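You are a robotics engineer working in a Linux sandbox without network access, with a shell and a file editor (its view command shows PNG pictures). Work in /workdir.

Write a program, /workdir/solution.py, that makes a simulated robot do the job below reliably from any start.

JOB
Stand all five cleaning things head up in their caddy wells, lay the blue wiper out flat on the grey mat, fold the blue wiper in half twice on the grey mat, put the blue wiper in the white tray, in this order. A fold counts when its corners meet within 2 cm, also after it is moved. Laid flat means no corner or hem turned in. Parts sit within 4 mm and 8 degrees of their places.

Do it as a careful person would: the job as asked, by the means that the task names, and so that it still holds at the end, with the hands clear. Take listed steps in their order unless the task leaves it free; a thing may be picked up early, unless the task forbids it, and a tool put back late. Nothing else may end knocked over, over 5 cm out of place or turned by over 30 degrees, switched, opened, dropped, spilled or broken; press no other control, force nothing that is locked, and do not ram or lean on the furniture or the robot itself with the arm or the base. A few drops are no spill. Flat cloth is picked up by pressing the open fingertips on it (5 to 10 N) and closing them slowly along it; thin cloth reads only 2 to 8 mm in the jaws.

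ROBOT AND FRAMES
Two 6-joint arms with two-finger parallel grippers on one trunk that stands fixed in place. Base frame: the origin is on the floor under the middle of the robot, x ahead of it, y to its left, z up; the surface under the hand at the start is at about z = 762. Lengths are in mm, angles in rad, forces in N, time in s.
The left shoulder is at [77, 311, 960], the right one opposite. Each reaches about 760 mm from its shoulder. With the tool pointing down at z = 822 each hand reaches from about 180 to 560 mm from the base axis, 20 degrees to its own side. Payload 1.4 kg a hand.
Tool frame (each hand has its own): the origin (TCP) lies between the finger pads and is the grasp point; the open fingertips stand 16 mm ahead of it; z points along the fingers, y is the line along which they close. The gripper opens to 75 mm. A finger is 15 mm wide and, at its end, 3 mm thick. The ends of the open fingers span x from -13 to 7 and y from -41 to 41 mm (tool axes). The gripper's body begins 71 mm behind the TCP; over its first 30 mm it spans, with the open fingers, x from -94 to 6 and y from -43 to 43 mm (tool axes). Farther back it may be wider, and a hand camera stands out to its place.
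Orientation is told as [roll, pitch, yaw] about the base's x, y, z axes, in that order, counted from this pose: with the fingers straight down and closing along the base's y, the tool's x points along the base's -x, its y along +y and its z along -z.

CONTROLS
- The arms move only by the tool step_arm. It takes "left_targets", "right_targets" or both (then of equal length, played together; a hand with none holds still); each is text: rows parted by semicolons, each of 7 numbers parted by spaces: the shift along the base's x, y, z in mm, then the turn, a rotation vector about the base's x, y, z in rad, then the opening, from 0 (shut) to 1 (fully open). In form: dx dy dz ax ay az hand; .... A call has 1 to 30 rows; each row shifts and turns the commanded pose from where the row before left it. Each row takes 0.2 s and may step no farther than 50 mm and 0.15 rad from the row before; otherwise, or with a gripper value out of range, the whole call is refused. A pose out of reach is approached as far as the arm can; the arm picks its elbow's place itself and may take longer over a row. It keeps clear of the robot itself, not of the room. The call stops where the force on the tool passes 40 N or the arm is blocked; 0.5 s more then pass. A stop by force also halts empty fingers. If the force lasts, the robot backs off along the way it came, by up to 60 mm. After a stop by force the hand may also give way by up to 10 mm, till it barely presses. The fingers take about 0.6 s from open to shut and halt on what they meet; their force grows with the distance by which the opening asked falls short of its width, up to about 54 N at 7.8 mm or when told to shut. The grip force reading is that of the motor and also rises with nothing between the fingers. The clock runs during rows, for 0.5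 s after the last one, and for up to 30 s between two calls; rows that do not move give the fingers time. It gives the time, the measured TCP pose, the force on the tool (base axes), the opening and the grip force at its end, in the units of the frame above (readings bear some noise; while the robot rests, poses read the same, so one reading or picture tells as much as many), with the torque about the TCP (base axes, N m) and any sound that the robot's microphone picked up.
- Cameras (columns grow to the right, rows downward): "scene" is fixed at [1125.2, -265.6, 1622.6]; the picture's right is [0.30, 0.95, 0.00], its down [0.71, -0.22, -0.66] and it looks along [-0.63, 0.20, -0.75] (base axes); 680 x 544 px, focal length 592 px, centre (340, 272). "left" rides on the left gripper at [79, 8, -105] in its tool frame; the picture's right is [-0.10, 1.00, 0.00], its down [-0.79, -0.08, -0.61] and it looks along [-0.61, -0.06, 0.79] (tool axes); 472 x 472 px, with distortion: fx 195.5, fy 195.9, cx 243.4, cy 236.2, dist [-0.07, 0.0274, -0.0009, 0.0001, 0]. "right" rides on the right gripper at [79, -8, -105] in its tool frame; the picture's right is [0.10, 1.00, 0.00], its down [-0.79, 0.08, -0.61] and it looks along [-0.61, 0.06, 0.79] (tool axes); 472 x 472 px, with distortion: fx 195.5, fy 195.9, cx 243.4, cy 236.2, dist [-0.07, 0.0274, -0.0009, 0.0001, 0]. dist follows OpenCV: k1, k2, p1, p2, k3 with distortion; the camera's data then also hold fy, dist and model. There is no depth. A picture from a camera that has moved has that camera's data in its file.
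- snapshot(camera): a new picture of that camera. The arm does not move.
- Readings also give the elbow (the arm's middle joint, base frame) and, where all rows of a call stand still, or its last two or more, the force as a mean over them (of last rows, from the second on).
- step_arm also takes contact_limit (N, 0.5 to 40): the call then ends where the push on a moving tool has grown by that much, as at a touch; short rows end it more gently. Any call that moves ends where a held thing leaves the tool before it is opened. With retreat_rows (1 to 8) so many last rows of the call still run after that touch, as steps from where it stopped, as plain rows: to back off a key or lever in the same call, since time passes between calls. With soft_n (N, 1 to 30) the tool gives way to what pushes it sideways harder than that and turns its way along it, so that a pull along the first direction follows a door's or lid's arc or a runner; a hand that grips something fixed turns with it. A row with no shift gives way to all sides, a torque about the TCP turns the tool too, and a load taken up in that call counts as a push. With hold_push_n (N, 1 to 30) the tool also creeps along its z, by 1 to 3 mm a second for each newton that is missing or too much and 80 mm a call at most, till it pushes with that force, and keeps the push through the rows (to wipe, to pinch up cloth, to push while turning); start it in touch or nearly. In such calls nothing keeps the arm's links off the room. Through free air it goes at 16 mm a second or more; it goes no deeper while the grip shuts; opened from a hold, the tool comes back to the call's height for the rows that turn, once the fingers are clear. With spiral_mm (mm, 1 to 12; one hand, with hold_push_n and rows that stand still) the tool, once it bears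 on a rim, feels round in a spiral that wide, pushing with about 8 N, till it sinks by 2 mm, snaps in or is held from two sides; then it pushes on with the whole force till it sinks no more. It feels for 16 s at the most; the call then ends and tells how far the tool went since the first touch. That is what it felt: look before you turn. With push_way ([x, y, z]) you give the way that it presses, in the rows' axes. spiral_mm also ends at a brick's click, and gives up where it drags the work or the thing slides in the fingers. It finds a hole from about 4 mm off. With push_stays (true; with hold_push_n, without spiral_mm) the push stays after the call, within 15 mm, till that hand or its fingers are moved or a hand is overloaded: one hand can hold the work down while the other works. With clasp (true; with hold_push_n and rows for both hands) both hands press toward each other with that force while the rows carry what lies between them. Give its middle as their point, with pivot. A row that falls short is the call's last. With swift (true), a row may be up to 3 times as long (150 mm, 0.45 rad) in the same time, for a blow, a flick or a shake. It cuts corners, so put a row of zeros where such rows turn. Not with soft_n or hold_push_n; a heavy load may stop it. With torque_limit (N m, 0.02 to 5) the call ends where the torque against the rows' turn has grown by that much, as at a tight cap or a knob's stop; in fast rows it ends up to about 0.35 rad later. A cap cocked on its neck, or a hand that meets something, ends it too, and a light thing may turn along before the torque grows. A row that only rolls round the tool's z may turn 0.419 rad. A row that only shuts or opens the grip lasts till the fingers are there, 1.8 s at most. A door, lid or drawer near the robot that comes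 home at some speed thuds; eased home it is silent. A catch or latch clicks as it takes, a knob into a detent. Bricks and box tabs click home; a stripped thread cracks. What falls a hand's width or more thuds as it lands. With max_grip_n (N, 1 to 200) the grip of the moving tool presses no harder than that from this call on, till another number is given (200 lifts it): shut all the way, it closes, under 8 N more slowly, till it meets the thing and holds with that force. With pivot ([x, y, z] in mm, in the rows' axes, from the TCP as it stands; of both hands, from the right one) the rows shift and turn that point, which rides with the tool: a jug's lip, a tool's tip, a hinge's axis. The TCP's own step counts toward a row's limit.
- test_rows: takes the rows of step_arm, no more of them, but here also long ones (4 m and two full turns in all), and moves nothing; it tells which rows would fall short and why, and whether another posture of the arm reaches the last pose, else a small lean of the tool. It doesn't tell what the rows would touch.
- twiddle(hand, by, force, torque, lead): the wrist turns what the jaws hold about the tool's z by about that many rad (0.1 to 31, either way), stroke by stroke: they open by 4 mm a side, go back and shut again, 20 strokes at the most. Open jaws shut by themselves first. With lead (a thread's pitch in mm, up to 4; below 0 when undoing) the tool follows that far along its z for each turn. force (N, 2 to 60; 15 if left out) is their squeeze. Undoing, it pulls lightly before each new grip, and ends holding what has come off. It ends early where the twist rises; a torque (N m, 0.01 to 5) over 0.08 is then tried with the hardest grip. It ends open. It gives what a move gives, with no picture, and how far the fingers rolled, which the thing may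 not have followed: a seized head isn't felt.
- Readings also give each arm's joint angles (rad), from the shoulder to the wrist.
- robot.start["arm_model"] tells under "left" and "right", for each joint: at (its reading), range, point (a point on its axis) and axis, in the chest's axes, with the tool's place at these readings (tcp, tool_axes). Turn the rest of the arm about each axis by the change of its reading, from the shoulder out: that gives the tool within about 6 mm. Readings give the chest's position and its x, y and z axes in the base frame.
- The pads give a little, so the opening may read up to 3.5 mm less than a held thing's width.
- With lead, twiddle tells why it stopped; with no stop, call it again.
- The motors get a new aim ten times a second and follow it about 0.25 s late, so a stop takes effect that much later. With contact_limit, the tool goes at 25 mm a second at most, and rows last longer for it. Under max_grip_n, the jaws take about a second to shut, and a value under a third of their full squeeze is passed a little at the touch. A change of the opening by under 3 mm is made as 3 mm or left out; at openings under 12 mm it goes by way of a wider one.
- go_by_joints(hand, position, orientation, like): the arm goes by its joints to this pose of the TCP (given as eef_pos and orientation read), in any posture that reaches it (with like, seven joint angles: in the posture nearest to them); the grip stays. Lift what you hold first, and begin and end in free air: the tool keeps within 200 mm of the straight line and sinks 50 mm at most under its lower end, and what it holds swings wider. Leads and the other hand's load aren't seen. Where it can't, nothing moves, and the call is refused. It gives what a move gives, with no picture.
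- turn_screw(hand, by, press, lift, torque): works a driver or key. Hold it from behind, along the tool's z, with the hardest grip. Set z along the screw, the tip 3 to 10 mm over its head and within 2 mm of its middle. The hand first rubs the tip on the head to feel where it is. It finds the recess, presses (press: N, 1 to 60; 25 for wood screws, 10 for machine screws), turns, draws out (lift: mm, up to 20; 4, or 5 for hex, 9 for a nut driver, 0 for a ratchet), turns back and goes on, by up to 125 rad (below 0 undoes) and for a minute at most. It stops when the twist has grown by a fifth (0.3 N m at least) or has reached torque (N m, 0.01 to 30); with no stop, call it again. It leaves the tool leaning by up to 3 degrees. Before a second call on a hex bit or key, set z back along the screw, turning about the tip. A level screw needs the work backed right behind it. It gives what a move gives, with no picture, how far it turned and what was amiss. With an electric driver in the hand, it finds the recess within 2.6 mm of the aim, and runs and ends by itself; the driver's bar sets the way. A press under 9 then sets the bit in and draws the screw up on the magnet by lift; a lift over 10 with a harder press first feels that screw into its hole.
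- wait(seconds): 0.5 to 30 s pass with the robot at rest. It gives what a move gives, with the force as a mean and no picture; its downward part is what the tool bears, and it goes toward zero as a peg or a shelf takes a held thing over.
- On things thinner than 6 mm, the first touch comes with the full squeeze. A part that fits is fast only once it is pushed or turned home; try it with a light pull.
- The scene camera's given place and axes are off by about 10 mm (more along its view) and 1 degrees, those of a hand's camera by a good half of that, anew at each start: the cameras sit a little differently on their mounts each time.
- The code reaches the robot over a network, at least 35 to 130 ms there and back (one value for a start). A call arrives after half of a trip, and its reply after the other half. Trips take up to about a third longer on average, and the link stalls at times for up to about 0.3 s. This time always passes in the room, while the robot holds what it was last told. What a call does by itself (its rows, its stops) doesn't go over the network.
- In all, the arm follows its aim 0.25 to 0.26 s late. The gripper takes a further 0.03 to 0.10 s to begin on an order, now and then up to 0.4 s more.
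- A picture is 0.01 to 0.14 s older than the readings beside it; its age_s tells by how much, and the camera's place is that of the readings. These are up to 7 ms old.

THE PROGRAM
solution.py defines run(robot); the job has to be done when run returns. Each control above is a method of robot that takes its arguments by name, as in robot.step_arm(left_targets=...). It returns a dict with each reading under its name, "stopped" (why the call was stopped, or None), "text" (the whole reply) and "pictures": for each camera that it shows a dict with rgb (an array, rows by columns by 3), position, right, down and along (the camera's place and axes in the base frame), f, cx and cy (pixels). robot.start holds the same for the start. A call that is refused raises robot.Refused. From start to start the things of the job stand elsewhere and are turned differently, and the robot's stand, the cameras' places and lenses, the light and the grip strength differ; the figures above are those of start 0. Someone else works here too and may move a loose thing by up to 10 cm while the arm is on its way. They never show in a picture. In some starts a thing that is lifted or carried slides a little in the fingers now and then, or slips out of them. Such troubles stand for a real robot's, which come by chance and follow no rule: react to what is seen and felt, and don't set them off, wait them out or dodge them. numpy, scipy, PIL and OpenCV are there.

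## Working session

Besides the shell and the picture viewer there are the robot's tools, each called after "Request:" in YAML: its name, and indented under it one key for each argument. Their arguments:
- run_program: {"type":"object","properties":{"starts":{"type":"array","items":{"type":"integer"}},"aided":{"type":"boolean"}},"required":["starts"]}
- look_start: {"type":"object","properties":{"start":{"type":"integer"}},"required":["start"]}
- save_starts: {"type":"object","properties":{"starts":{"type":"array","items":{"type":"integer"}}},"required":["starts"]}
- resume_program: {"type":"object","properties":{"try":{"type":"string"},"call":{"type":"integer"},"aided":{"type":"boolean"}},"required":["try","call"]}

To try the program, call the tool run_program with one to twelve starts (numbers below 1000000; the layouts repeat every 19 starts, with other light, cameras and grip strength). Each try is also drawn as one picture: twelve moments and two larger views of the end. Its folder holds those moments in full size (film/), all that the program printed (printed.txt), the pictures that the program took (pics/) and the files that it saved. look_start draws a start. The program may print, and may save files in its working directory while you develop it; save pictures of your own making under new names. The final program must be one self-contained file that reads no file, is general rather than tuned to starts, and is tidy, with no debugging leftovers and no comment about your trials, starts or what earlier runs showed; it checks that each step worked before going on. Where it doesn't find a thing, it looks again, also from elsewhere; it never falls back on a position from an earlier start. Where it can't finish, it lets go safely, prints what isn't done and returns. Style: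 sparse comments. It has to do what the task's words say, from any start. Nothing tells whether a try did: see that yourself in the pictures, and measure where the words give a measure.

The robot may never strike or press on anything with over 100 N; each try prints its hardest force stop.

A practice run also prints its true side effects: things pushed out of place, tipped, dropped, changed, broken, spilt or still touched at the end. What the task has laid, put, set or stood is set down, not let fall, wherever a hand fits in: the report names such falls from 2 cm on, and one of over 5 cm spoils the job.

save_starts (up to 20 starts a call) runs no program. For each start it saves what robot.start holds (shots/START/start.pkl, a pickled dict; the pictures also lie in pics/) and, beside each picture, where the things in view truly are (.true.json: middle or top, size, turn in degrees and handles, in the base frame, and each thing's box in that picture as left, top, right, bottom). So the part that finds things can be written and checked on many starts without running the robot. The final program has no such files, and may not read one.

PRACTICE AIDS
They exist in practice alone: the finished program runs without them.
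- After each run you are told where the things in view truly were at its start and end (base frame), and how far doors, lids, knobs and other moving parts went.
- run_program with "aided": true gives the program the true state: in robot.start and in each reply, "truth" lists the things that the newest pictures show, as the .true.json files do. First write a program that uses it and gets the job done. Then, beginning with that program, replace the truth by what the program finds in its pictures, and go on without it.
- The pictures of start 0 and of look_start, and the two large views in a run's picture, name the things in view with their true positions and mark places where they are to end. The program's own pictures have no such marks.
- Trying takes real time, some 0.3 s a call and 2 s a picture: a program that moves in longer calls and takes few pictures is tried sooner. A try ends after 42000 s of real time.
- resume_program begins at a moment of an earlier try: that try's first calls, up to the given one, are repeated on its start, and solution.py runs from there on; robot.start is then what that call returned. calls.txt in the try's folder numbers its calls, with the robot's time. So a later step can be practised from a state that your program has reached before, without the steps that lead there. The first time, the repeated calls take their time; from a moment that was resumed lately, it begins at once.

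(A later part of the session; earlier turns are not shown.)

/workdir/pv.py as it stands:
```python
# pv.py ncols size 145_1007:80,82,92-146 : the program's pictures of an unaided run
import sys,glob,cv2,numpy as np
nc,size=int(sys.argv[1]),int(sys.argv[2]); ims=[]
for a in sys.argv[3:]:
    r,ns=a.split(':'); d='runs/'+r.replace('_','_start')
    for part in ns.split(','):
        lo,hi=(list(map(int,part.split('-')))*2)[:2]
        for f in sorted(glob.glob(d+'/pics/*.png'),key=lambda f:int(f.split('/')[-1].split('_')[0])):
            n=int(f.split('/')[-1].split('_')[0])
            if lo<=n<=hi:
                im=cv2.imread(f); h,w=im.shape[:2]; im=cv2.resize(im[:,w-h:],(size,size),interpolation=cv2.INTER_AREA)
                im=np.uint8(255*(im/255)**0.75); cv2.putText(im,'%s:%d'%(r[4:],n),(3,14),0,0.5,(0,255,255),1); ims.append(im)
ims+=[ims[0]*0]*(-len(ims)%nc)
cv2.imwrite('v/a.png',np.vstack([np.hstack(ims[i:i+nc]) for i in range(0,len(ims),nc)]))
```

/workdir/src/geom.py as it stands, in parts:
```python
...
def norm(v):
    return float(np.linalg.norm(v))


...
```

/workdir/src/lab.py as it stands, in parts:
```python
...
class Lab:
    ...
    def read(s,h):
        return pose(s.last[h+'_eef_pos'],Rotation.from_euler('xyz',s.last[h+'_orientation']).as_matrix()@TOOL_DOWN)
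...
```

```bash
cd /workdir && for s in 1031 1026; do ls runs/157_start$s/pics/*.png | sed 's/.*\///; s/_\(.\).*/\1/' | sort -n | tail -12 | tr '\n' ' '; echo; done; python3 - <<'EOF'
import glob,cv2,numpy as np
rows=[]
for s in (1031,1026):
    fs=sorted(glob.glob('runs/157_start%d/pics/*.png'%s),key=lambda f:int(f.split('/')[-1].split('_')[0]))
    hand=[f for f in fs if 'scene' not in f][-3:]
    rows.append(np.hstack([cv2.resize(cv2.imread(f)[:330,50:430],None,fx=1.45,fy=1.45,interpolation=cv2.INTER_CUBIC) for f in hand]))
cv2.imwrite('v/a.png',np.vstack(rows))
EOF
cat src/sheet.py; cat tf.sh
```

```text
393r 394l 411s 420s 423s 426l 434s 437r 439s 450s 455s 458r 
355r 356l 375s 385s 388s 391l 399s 402r 404s 415s 420s 423r 
def crossing(first, second):
    """Where two level lines, each a point and a direction, meet."""
    (p, u), (q, v) = first, second
    sine = np.cross(u, v)[2]
    return p + u * np.cross(q - p, v)[2] / (sine if abs(sine) > 1e-3 else 1e-3)


def line_through(points):
    ux, uy, x, y = cv2.fitLine(np.float32(points[:, :2]), cv2.DIST_HUBER, 2.0, 0.01, 0.01).ravel()
    return vec(x, y, MAT_TOP), vec(ux, uy, 0)


Corner = namedtuple("Corner", "index point inward angle")


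class Sheet:
    """The wiper's outline as seen from above, pieced together from pictures."""

    CELL = 2.0
    GRID = np.stack(np.meshgrid(np.arange(140, 900, CELL), np.arange(-720, 520, CELL), [MAT_TOP], indexing="ij"), -1)[:, :, 0]

    def __init__(self, view, solids=(), z=MAT_TOP):
        self.z = z
        self.blue, self.shown = view.evidence(self.GRID + (z + 1.5 - MAT_TOP) * Z, "wiper")
        under, behind = np.zeros((2, *self.shown.shape), bool)
        for points in (solid.vertices() for solid in solids):
            under |= self.within(points, 3)
            behind |= self.within(view.eye + (points - view.eye) * (view.eye[2] - z) / (view.eye[2] - points[:, 2:]), 3)
        self.clear(under | behind)
        # Behind the things, the outline is taken to run on.
        behind &= ~under
        oblong = self.area > 0.8 * cv2.contourArea(np.float32(self.box[:, :2]))
        self.blue[behind], self.shown[behind] = self.within(self.box if oblong else self.ring)[behind], False
        self.trace()

    def cells(self, points):
        return np.int32(np.clip(np.round((points - self.GRID[0, 0])[:, :2] / self.CELL), 0, np.array(self.shown.shape) - 1))

    def within(self, points, margin=0):
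        mask = cv2.fillConvexPoly(np.zeros(self.shown.shape, np.uint8), cv2.convexHull(self.cells(points)[:, ::-1].copy()), 1)
        return cv2.dilate(mask, cv2.getStructuringElement(cv2.MORPH_ELLIPSE, (2 * margin + 1,) * 2)) > 0

    def clear(self, cells):
        self.blue[cells], self.shown[cells] = 0, True
        self.trace()

    def refine(self, view, centre, radius=90):
        """Takes a part of the outline from a closer picture; what stands up is cut back by both pictures."""
        near = np.linalg.norm((self.GRID - centre)[..., :2], axis=-1) < radius
        blue, shown = view.evidence(self.GRID[near] + (self.z + 1.5 - MAT_TOP) * Z, "wiper")
        if shown[self.blue[near] > 0.5].any() and blue[shown & (self.blue[near] > 0.5)].mean() < 0.4:
            raise Trouble("the blue wiper isn't where it was seen")
        most = ndimage.maximum_filter(np.where(self.shown, self.blue, 1), 9)[near]
        self.blue[near] = np.where(shown, np.minimum(blue, most), self.blue[near])
        self.shown[near] |= shown
        self.trace()

    def trace(self):
        mask = cv2.morphologyEx(np.uint8(self.blue > 0.55), cv2.MORPH_OPEN, np.ones((2, 2), np.uint8), anchor=(0, 0))
        mask = np.roll(mask, (1, 1), (0, 1))
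        contour = max(cv2.findContours(mask, cv2.RETR_EXTERNAL, cv2.CHAIN_APPROX_NONE)[0], key=cv2.contourArea, default=None)
        if contour is None or cv2.contourArea(contour) * self.CELL ** 2 < 4000:
            raise Trouble("the blue wiper isn't in sight")
        ring = ndimage.gaussian_filter1d(self.GRID[contour[:, 0, 1], contour[:, 0, 0]], 1.0, axis=0, mode="wrap")
        twice = np.cross(ring, np.roll(ring, -1, 0))[:, 2].sum()
        ring = np.concatenate([ring, ring[:1]])[::1 if twice > 0 else -1]
        run = np.r_[0, np.cumsum(np.linalg.norm(np.diff(ring, axis=0), axis=1))]
        self.ring = np.stack([np.interp(np.arange(0, run[-1], self.CELL), run, ring[:, k]) for k in range(3)], 1)
        self.area = abs(twice) / 2 + run[-1] * self.CELL / 2
        self.box = np.c_[cv2.boxPoints(cv2.minAreaRect(np.float32(self.ring[:, :2]))), np.full(4, MAT_TOP)]
        self.middle = self.box.mean(0)
        self.corners = self.find_corners()

    def stretch(self, first, last):
        return self.ring[np.arange(first, first + (last - first) % len(self.ring) + 1) % len(self.ring)]

    def find_corners(self):
        before, after = (unit(np.roll(self.ring, k, 0) - self.ring) for k in (12, -12))
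        angles = np.arctan2(np.cross(after, before)[:, 2], (after * before).sum(1)) % (2 * np.pi)
        corners = []
        for k in np.flatnonzero((angles == ndimage.minimum_filter1d(angles, 21, mode="wrap")) & (angles < 2.5)):
            point = crossing(line_through(self.stretch(k - 14, k - 3)), line_through(self.stretch(k + 3, k + 14)))
            corners.append(Corner(k, point if norm(point - self.ring[k]) < 7 else self.ring[k], unit(before[k] + after[k]), angles[k]))
        return corners

    def corner_near(self, point):
        return min(self.corners, key=lambda corner: norm(corner.point - point) + 15 * corner.angle)

    def edge_point(self, point, out):
        """The outermost place of the outline on a line through the point."""
        aside = np.abs(np.cross(self.ring - point, out)[:, 2])
        reach = ((self.ring - point) @ out)[aside < max(6, aside.min() + 1)]
        return point + out * np.median(reach[reach > reach.max() - 8])

    def quad(self):
        """The corners at which the outline's sides would meet: near right, far right, far left, near left."""
        corners = self.box[np.argsort([bearing(corner - self.middle) for corner in self.box])]
        for reach in (40, 20):
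            lines = []
            for a, b in zip(corners, np.roll(corners, -1, 0)):
                along, across = (self.ring - a) @ (b - a) / norm(b - a) ** 2, np.cross(self.ring - a, unit(b - a))[:, 2]
                side = self.ring[(np.abs(along - 0.5) < 0.42) & (np.abs(across) < reach)]
                lines.append(line_through(side) if len(side) > 20 else (a, unit(b - a)))
            corners = np.array([crossing(lines[k - 1], lines[k]) for k in range(4)])
        return corners

    def misfit(self, length, width):
        """By how many mm the outline departs from a rectangle: in its sides' lengths, in their course, and at each corner."""
        corners = self.quad()
        ends = np.roll(corners, -1, 0)
        sides = np.linalg.norm(ends - corners, axis=1)
        size = min(np.abs(sides - np.tile(pair, 2)).max() for pair in ((length, width), (width, length)))
        gaps = np.linalg.norm(self.ring[:, None] - corners, axis=2)
        strays = np.abs([np.cross(self.ring - a, unit(b - a))[:, 2] for a, b in zip(corners, ends)]).min(0)
        return float(size), float(strays[gaps.min(1) > 30].max()), gaps.min(0)
./m.sh >/dev/null; (python3 t_f.py 0 1 2 3 4 5 6 7 8 > /tmp/a.txt 2>&1 & python3 t_f.py 9 10 11 12 13 14 15 16 17 18 > /tmp/b.txt 2>&1; wait); cat /tmp/a.txt /tmp/b.txt | sed 's/np.float64//g'
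```

View /workdir/v/a.png

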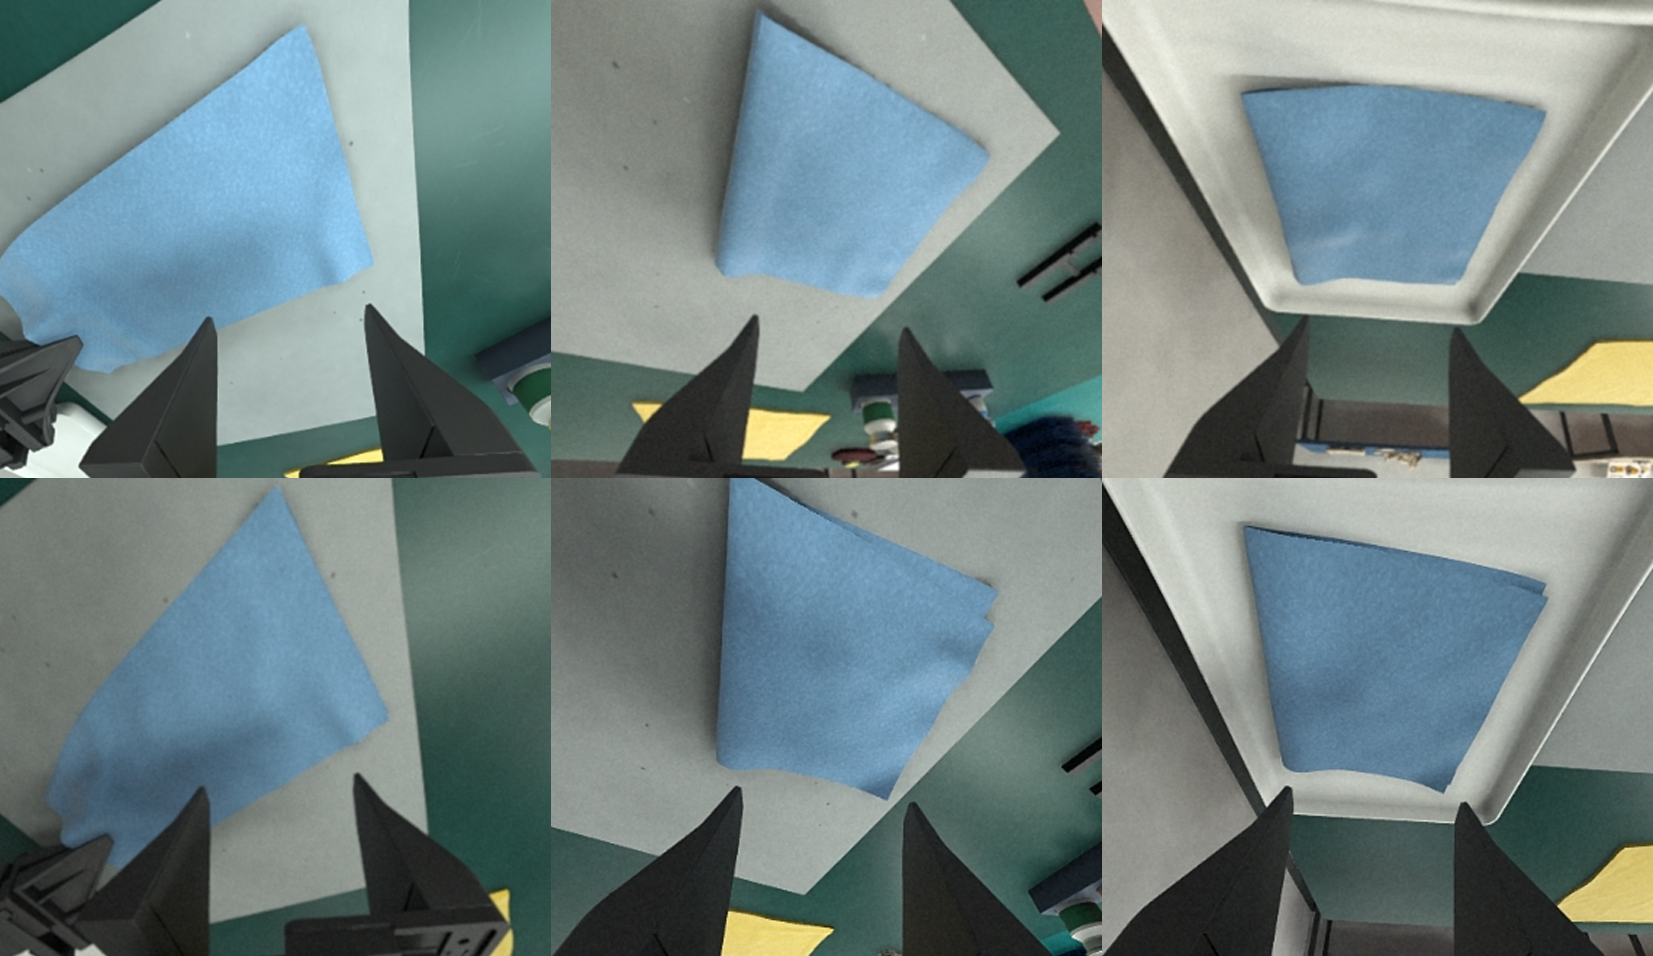

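```bash
cd /workdir && grep -n "PATIENCE\|can't get at" solution.py; ls runs/157_start1034/pics/*.png | sed 's/.*\///; s/_\(.\).*/\1/' | sort -n | head -110 | tr '\n' ' '
```

```text
1782:PATIENCE = 4200.0
1855:                raise Trouble("the hands can't get at the blue wiper")
2010:        raise Trouble(f"the {arm.side} hand can't get at the blue wiper")
2387:                if not left or self.rig.reply["t"] > PATIENCE:
2635:                elif worth_a_look and self.in_tray() and self.rig.reply["t"] > 0.85 * PATIENCE:
000l 000r 000s 001s 002s 006r 010r 014r 018r 021r 025r 029r 032r 037l 041l 045l 049l 052l 056l 060l 063l 066s 068l 071l 073l 075l 076s 079l 081l 091l 093l 106l 108l 110l 112l 113s 115l 117l 127l 129l 131l 143l 145l 157l 160l 171l 182l 193l 205l 216l 227l 240l 242l 253l 255l 258l 260l 261s 263l 265l 274l 276l 290l 292l 301l 303l 318l 320l 328l 330l 343l 358l 360l 368l 370l 385l 387l 401l 403l 405l 407l 408s 410l 412l 420l 422l 436l 438l 440l 442l 443s 445s 447r 459l 463l 466l 484s 487r 488l 498r 516s 518l 520r 522l 524r 527r 528l 547s 555s 559s 
```

View /workdir/runs/157_start1033/film.png

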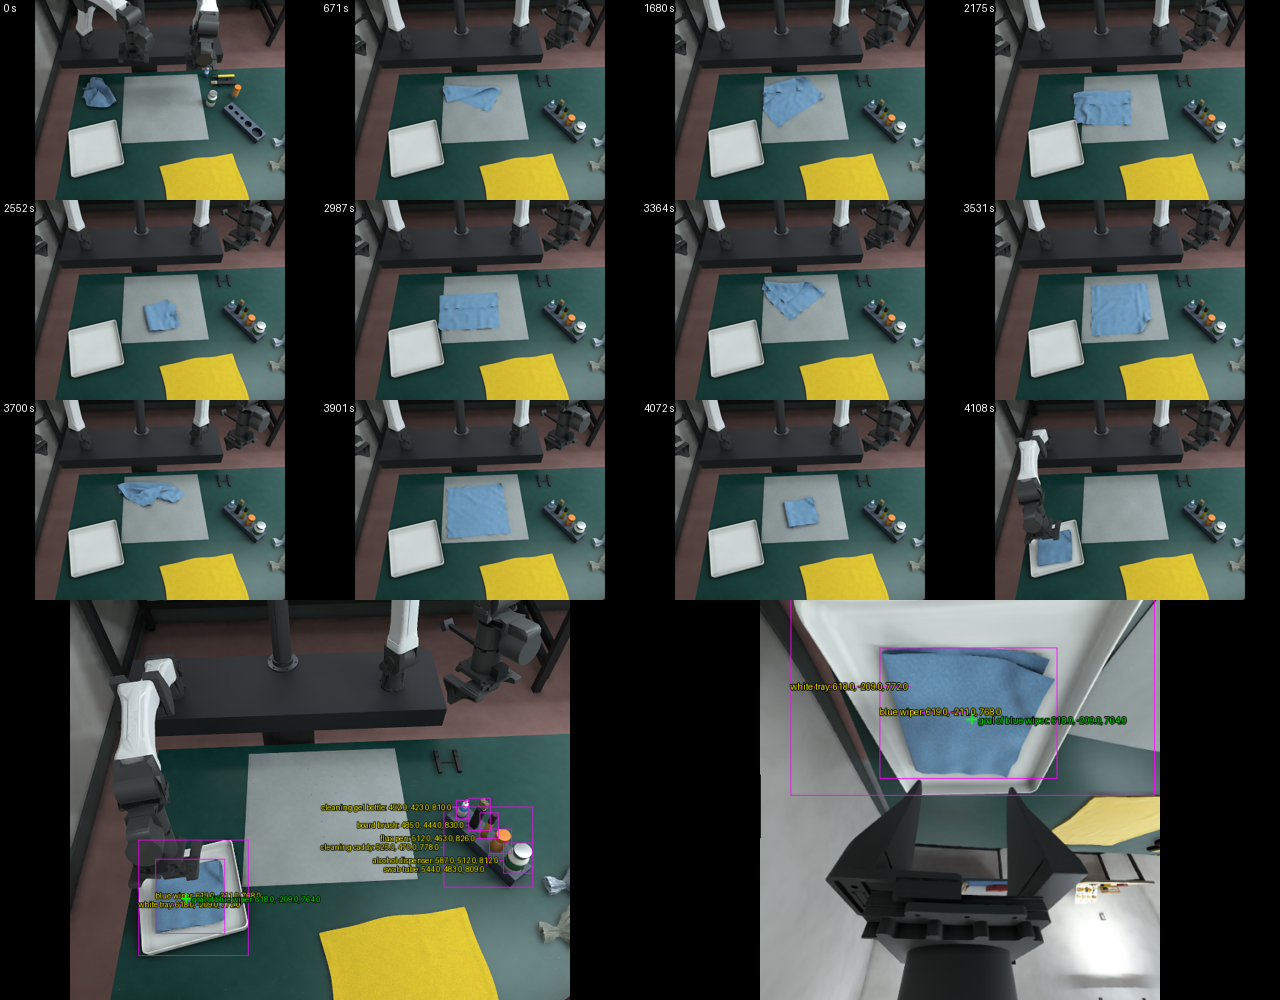

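```bash
cd /workdir && python3 pv.py 5 320 157_1034:143,145,157,160,171,227,240,261,330,343; cat fl.sh; grep -n "def pairs" -A16 src/debug.py; ls runs | cut -d_ -f1 | uniq -c | tail -32 | tr '\n' ' '
```

```text
#!/bin/bash
# fl.sh NNN starts... : spreading history by flaw checks
r=$1; shift
for s in "$@"; do echo -n "== $s"; grep 'NOTE flaws\|ironed\|NOTE smooth\|CHOICE\|NOTE turned\|PAIRS 1\|NOTE hems\|NOTE tip\|TROUBLE' runs/${r}_start$s/dbg.txt | sed 's/ xy .*//; s/NOTE //; s/ironed.*/iron/; s/\(smooth . . [0-9]*\).*/\1/; s/\. \+/ /g; s/\.\]/]/g; s/\[ */[/g; s/^\[[0-9]* #\([0-9]*\)\]/\1/; s/CHOICE //; s/^\([0-9]*\) drag.*/\1 HANG#\1/; s/flaws //; s/tip \[[-0-9]* [-0-9]* -\([0-9]*\).*/L\1/; s/ [lr] reach.*//; s/TROUBLE /!/' | awk '{ if ($2 ~ /^[0-9]/) printf "\n%s", $0; else {$1=""; printf " |%s", $0} }'; echo; done
66:def pairs(w, tag):
67-    c = own_corners(w.rig)
68-    if c is None: return log('PAIRS', tag, 'unseen')
69-    d = np.linalg.norm(c[:, None] - c, axis=2)[np.triu_indices(4, 1)]; e = np.linalg.norm((c[:, None] - c)[..., :2], axis=2)[np.triu_indices(4, 1)]
70-    log('PAIRS', tag, d[d < 100].round(), 'xy', e[d < 100].round(), 'rel', (c - vec(*c[0, :2], MAT_TOP)).round().astype(int).tolist())
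71-def judge(w, what, *points):
72-    LOG[-1].setdefault('marks', []).extend(points)
73-    if 'own' in STATE:
74-        d = np.linalg.norm((np.array(points)[:, None] - STATE['own'])[..., :2], axis=2); log('CHOICE', what, d.argmin(1), d.min(1).round())
75-def why():
76-    if 'asked' not in STATE: return ''
77-    rig, paths, o = STATE['asked']; b = {a: a.balls(np.array(paths[a]) if a in paths else [a.aim], o.get('gap')) for a in rig.arms.values()}; out = []
78-    for a, p in paths.items():
79-        q = a.joints_for(np.array(p)); m = a.chain.margin(q); j = np.minimum(q - a.chain.range[:, 0] - vec(0, 0, .25, 0, .1, 0), a.chain.range[:, 1] - q)[m.argmin()].argmin()
80-        near = min((room(b[a], [s]).min(), n) for n, s in rig.solids.items())
81-        out.append('%s reach %.2f %d/%d j%d beam %.0f room %.0f %s' % (a.side[0], m.min(), m.argmin(), len(m), j, room(b[a], []).min(), *near))
82-    return '; '.join(out) + ' apart %.0f' % apart(*b.values()).min()
      1 126      12 127       1 128       1 129       1 130       1 131       1 132       1 133       1 134      12 135       1 136       1 137      12 138      12 139       1 140       1 141      12 142       1 143      12 144      12 145       5 146       1 147       1 148       1 149      12 150       6 151       1 152       1 153       1 154      12 155      12 156      12 157 
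```

View /workdir/v/a.png

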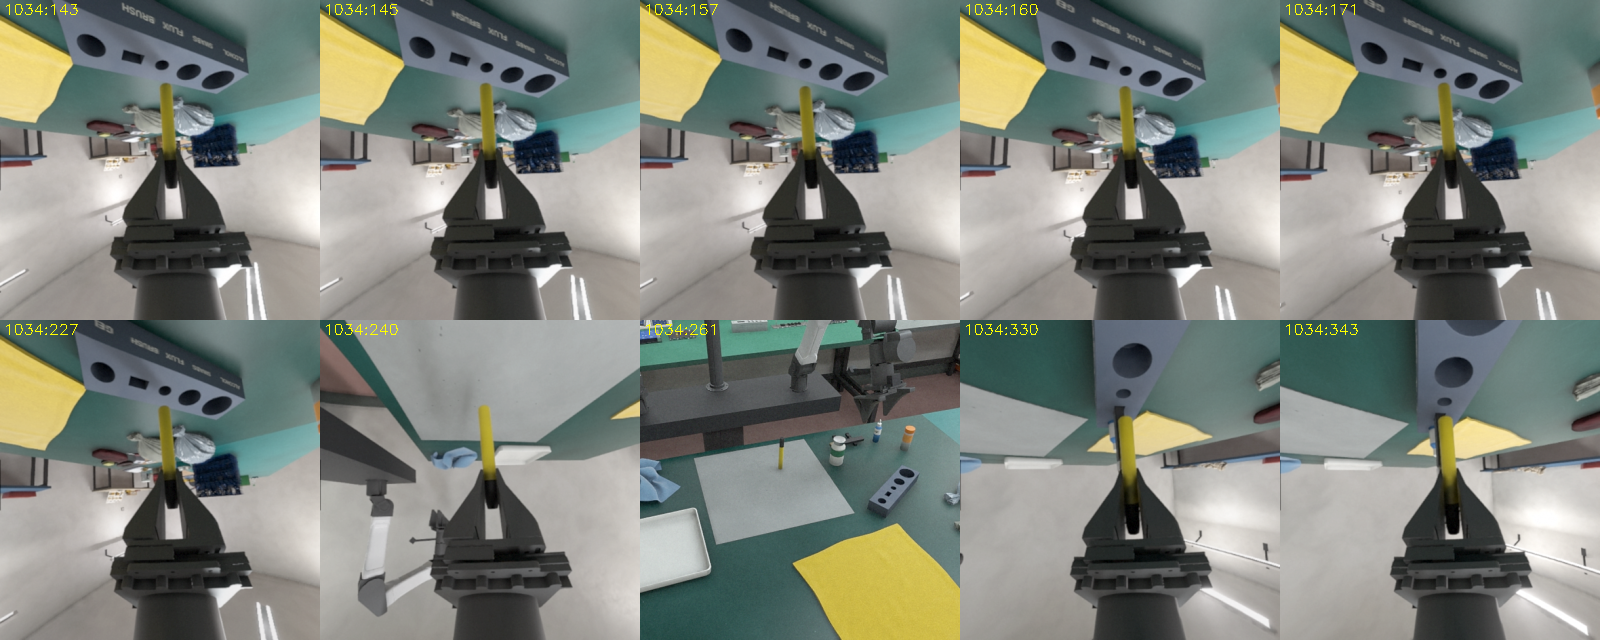

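```bash
cd /workdir && python3 - <<'EOF'
import glob,re,ast,numpy as np
rows=[]
for f in sorted(glob.glob('runs/1[1-4]*_start*/dbg.txt')):
    L=open(f).read().split('\n'); cur=None
    for i,l in enumerate(L):
        if 'PAIRS 2' in l and 'rel' in l:
            c=np.array(ast.literal_eval(l.split('rel')[1].strip()),float)
            d=np.linalg.norm(c[:,None]-c,axis=2).max()
            nxt=' '.join(L[i+1:i+6]); m=re.search(r'misfit (\d+) (\d+)',nxt)
            kind='mat' if 'NOTE quad' in ' '.join(L[i+1:i+4]) else 'tray'
            bad='SETBACK' in ' '.join(L[i+1:i+5])
            rows.append((f[5:-8],kind,d,int(m[1]) if m else -1,bad))
pairs=[(a,b) for a,b in zip(rows,rows[1:]) if a[0]==b[0] and a[1]=='mat' and b[1]=='tray' and not a[4]]
print(len(pairs),'mat->tray')
ok=[(a,b) for a,b in pairs if not b[4]]
print('accepted',len(ok),'over 20:',sum(b[2]>20 for a,b in ok),'over 16:',sum(b[2]>16 for a,b in ok))
print('size pct accepted mat',np.percentile([a[3] for a,b in ok],[50,75,90,97]),'tray',np.percentile([b[3] for a,b in ok],[50,75,90,97]))
for a,b in pairs:
    if b[2]>15 or b[4]: print(a[0],'mat %.0f s%d'%a[2:4],'tray %.0f s%d'%b[2:4],'rejected' if b[4] else '')
EOF
```

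```text
139 mat->tray
accepted 117 over 20: 6 over 16: 15
size pct accepted mat [5.   6.   8.   9.52] tray [ 6.  7.  9. 11.]
121_start101 mat 17 s3 tray 17 s4 
121_start101 mat 20 s6 tray 18 s2 
121_start102 mat 7 s6 tray 8 s23 rejected
121_start96 mat 32 s9 tray 23 s22 rejected
121_start96 mat 10 s4 tray 10 s37 rejected
121_start99 mat 12 s4 tray 8 s36 rejected
122_start118 mat 12 s6 tray 8 s45 rejected
122_start123 mat 23 s4 tray 19 s3 
122_start129 mat 41 s3 tray 41 s6 
122_start131 mat 24 s4 tray 11 s44 rejected
127_start136 mat 18 s3 tray 18 s6 
127_start139 mat 29 s6 tray 26 s3 
127_start149 mat 9 s5 tray 26 s10 
127_start151 mat 31 s4 tray 31 s23 rejected
135_start157 mat 31 s10 tray 31 s6 rejected
135_start157 mat 21 s4 tray 36 s7 rejected
135_start158 mat 15 s7 tray 16 s22 rejected
135_start162 mat 29 s11 tray 28 s12 rejected
135_start163 mat 27 s8 tray 18 s9 rejected
137_start162 mat 21 s7 tray 19 s10 
138_start166 mat 10 s4 tray 7 s2 rejected
138_start172 mat 16 s7 tray 13 s7 rejected
139_start181 mat 25 s9 tray 20 s8 
139_start182 mat 20 s6 tray 16 s7 
139_start185 mat 20 s11 tray 16 s6 
139_start186 mat 15 s7 tray 15 s6 
142_start189 mat 9 s8 tray 18 s21 rejected
142_start189 mat 14 s8 tray 15 s17 rejected
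142_start192 mat 49 s3 tray 37 s23 rejected
142_start196 mat 23 s9 tray 23 s10 rejected
142_start196 mat 18 s4 tray 21 s3 
144_start300 mat 11 s5 tray 11 s26 rejected
144_start301 mat 7 s4 tray 13 s42 rejected
144_start305 mat 15 s5 tray 17 s5 
144_start306 mat 31 s9 tray 29 s9 rejected
144_start308 mat 17 s12 tray 17 s11 
144_start316 mat 21 s5 tray 20 s13 
144_start317 mat 26 s8 tray 24 s22 rejected
144_start318 mat 19 s6 tray 16 s6 
```

```bash
cd /workdir && python3 - <<'EOF'
import glob,cv2,numpy as np
t=[]
for d in sorted(glob.glob('runs/15[67]_start*')):
    fs=sorted(glob.glob(d+'/pics/*_right.png'),key=lambda f:int(f.split('/')[-1].split('_')[0]))
    im=cv2.resize(cv2.imread(fs[-2])[:300,40:440],(268,201),interpolation=cv2.INTER_AREA)
    cv2.putText(im,d[-4:],(3,14),0,0.5,(0,255,255),1); t.append(im)
cv2.imwrite('v/a.png',np.vstack([np.hstack(t[i:i+6]) for i in range(0,24,6)]))
EOF
cmp solution.py runs/157_start1035/solution.py && echo "solution.py is the tested file"; python3 -m py_compile solution.py && echo compiles; grep -c "DBG\|truth\|pickle\|imwrite\|open(" solution.py; head -20 solution.py
```

```text
solution.py is the tested file
compiles
0
import functools
import itertools
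import re
from collections import namedtuple
from contextlib import suppress

import cv2
import numpy as np
from scipy import ndimage, optimize
from scipy.spatial.transform import Rotation

X, Y, Z = np.eye(3)
TOOL_DOWN = np.diag([-1.0, 1.0, -1.0])
SIDES = ("left", "right")


def vec(*values):
    return np.array(values, float)
```

View /workdir/v/a.png

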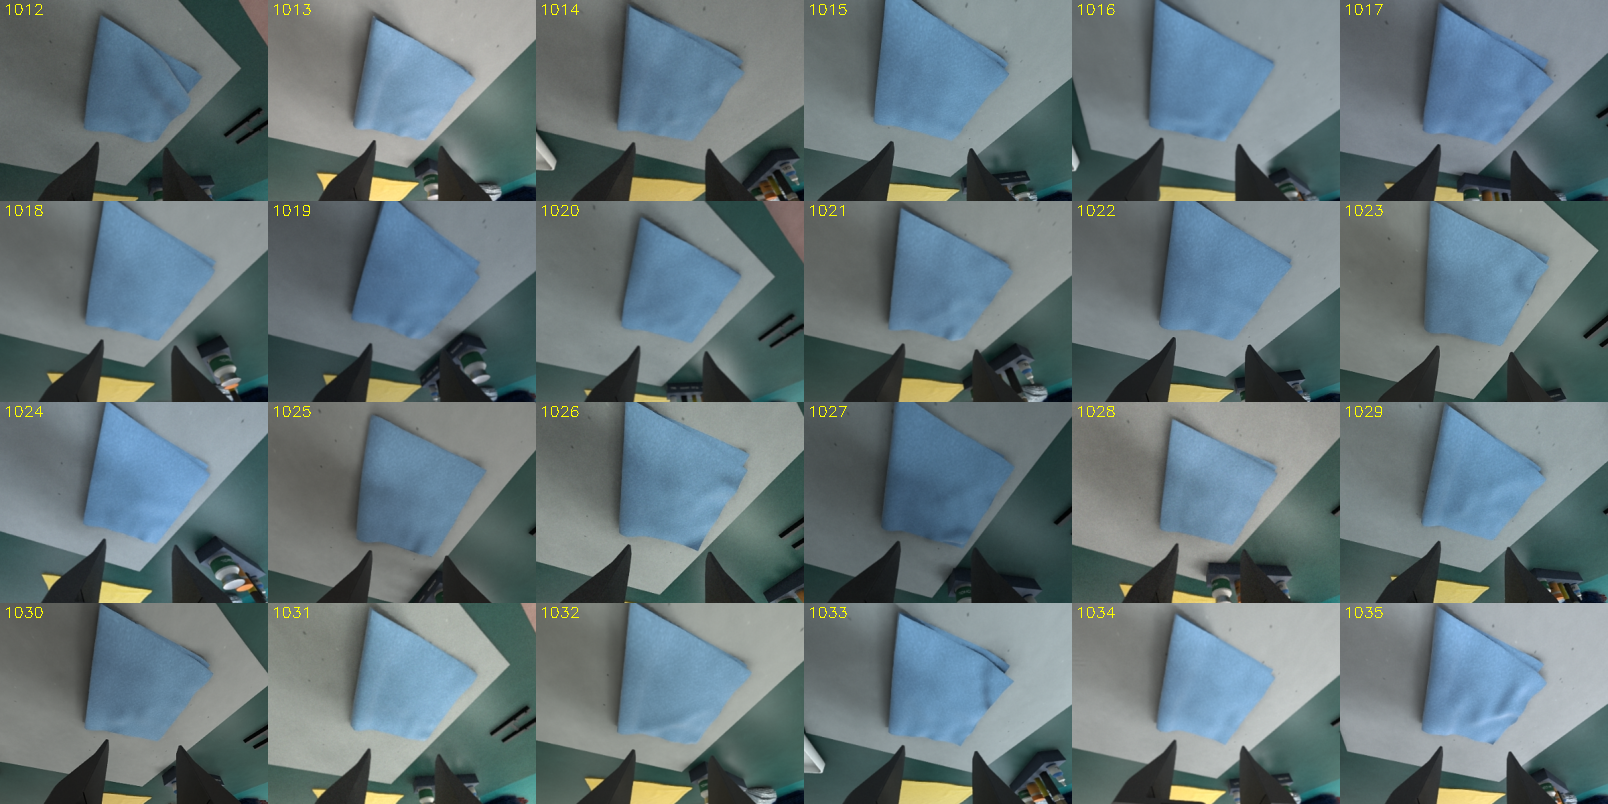

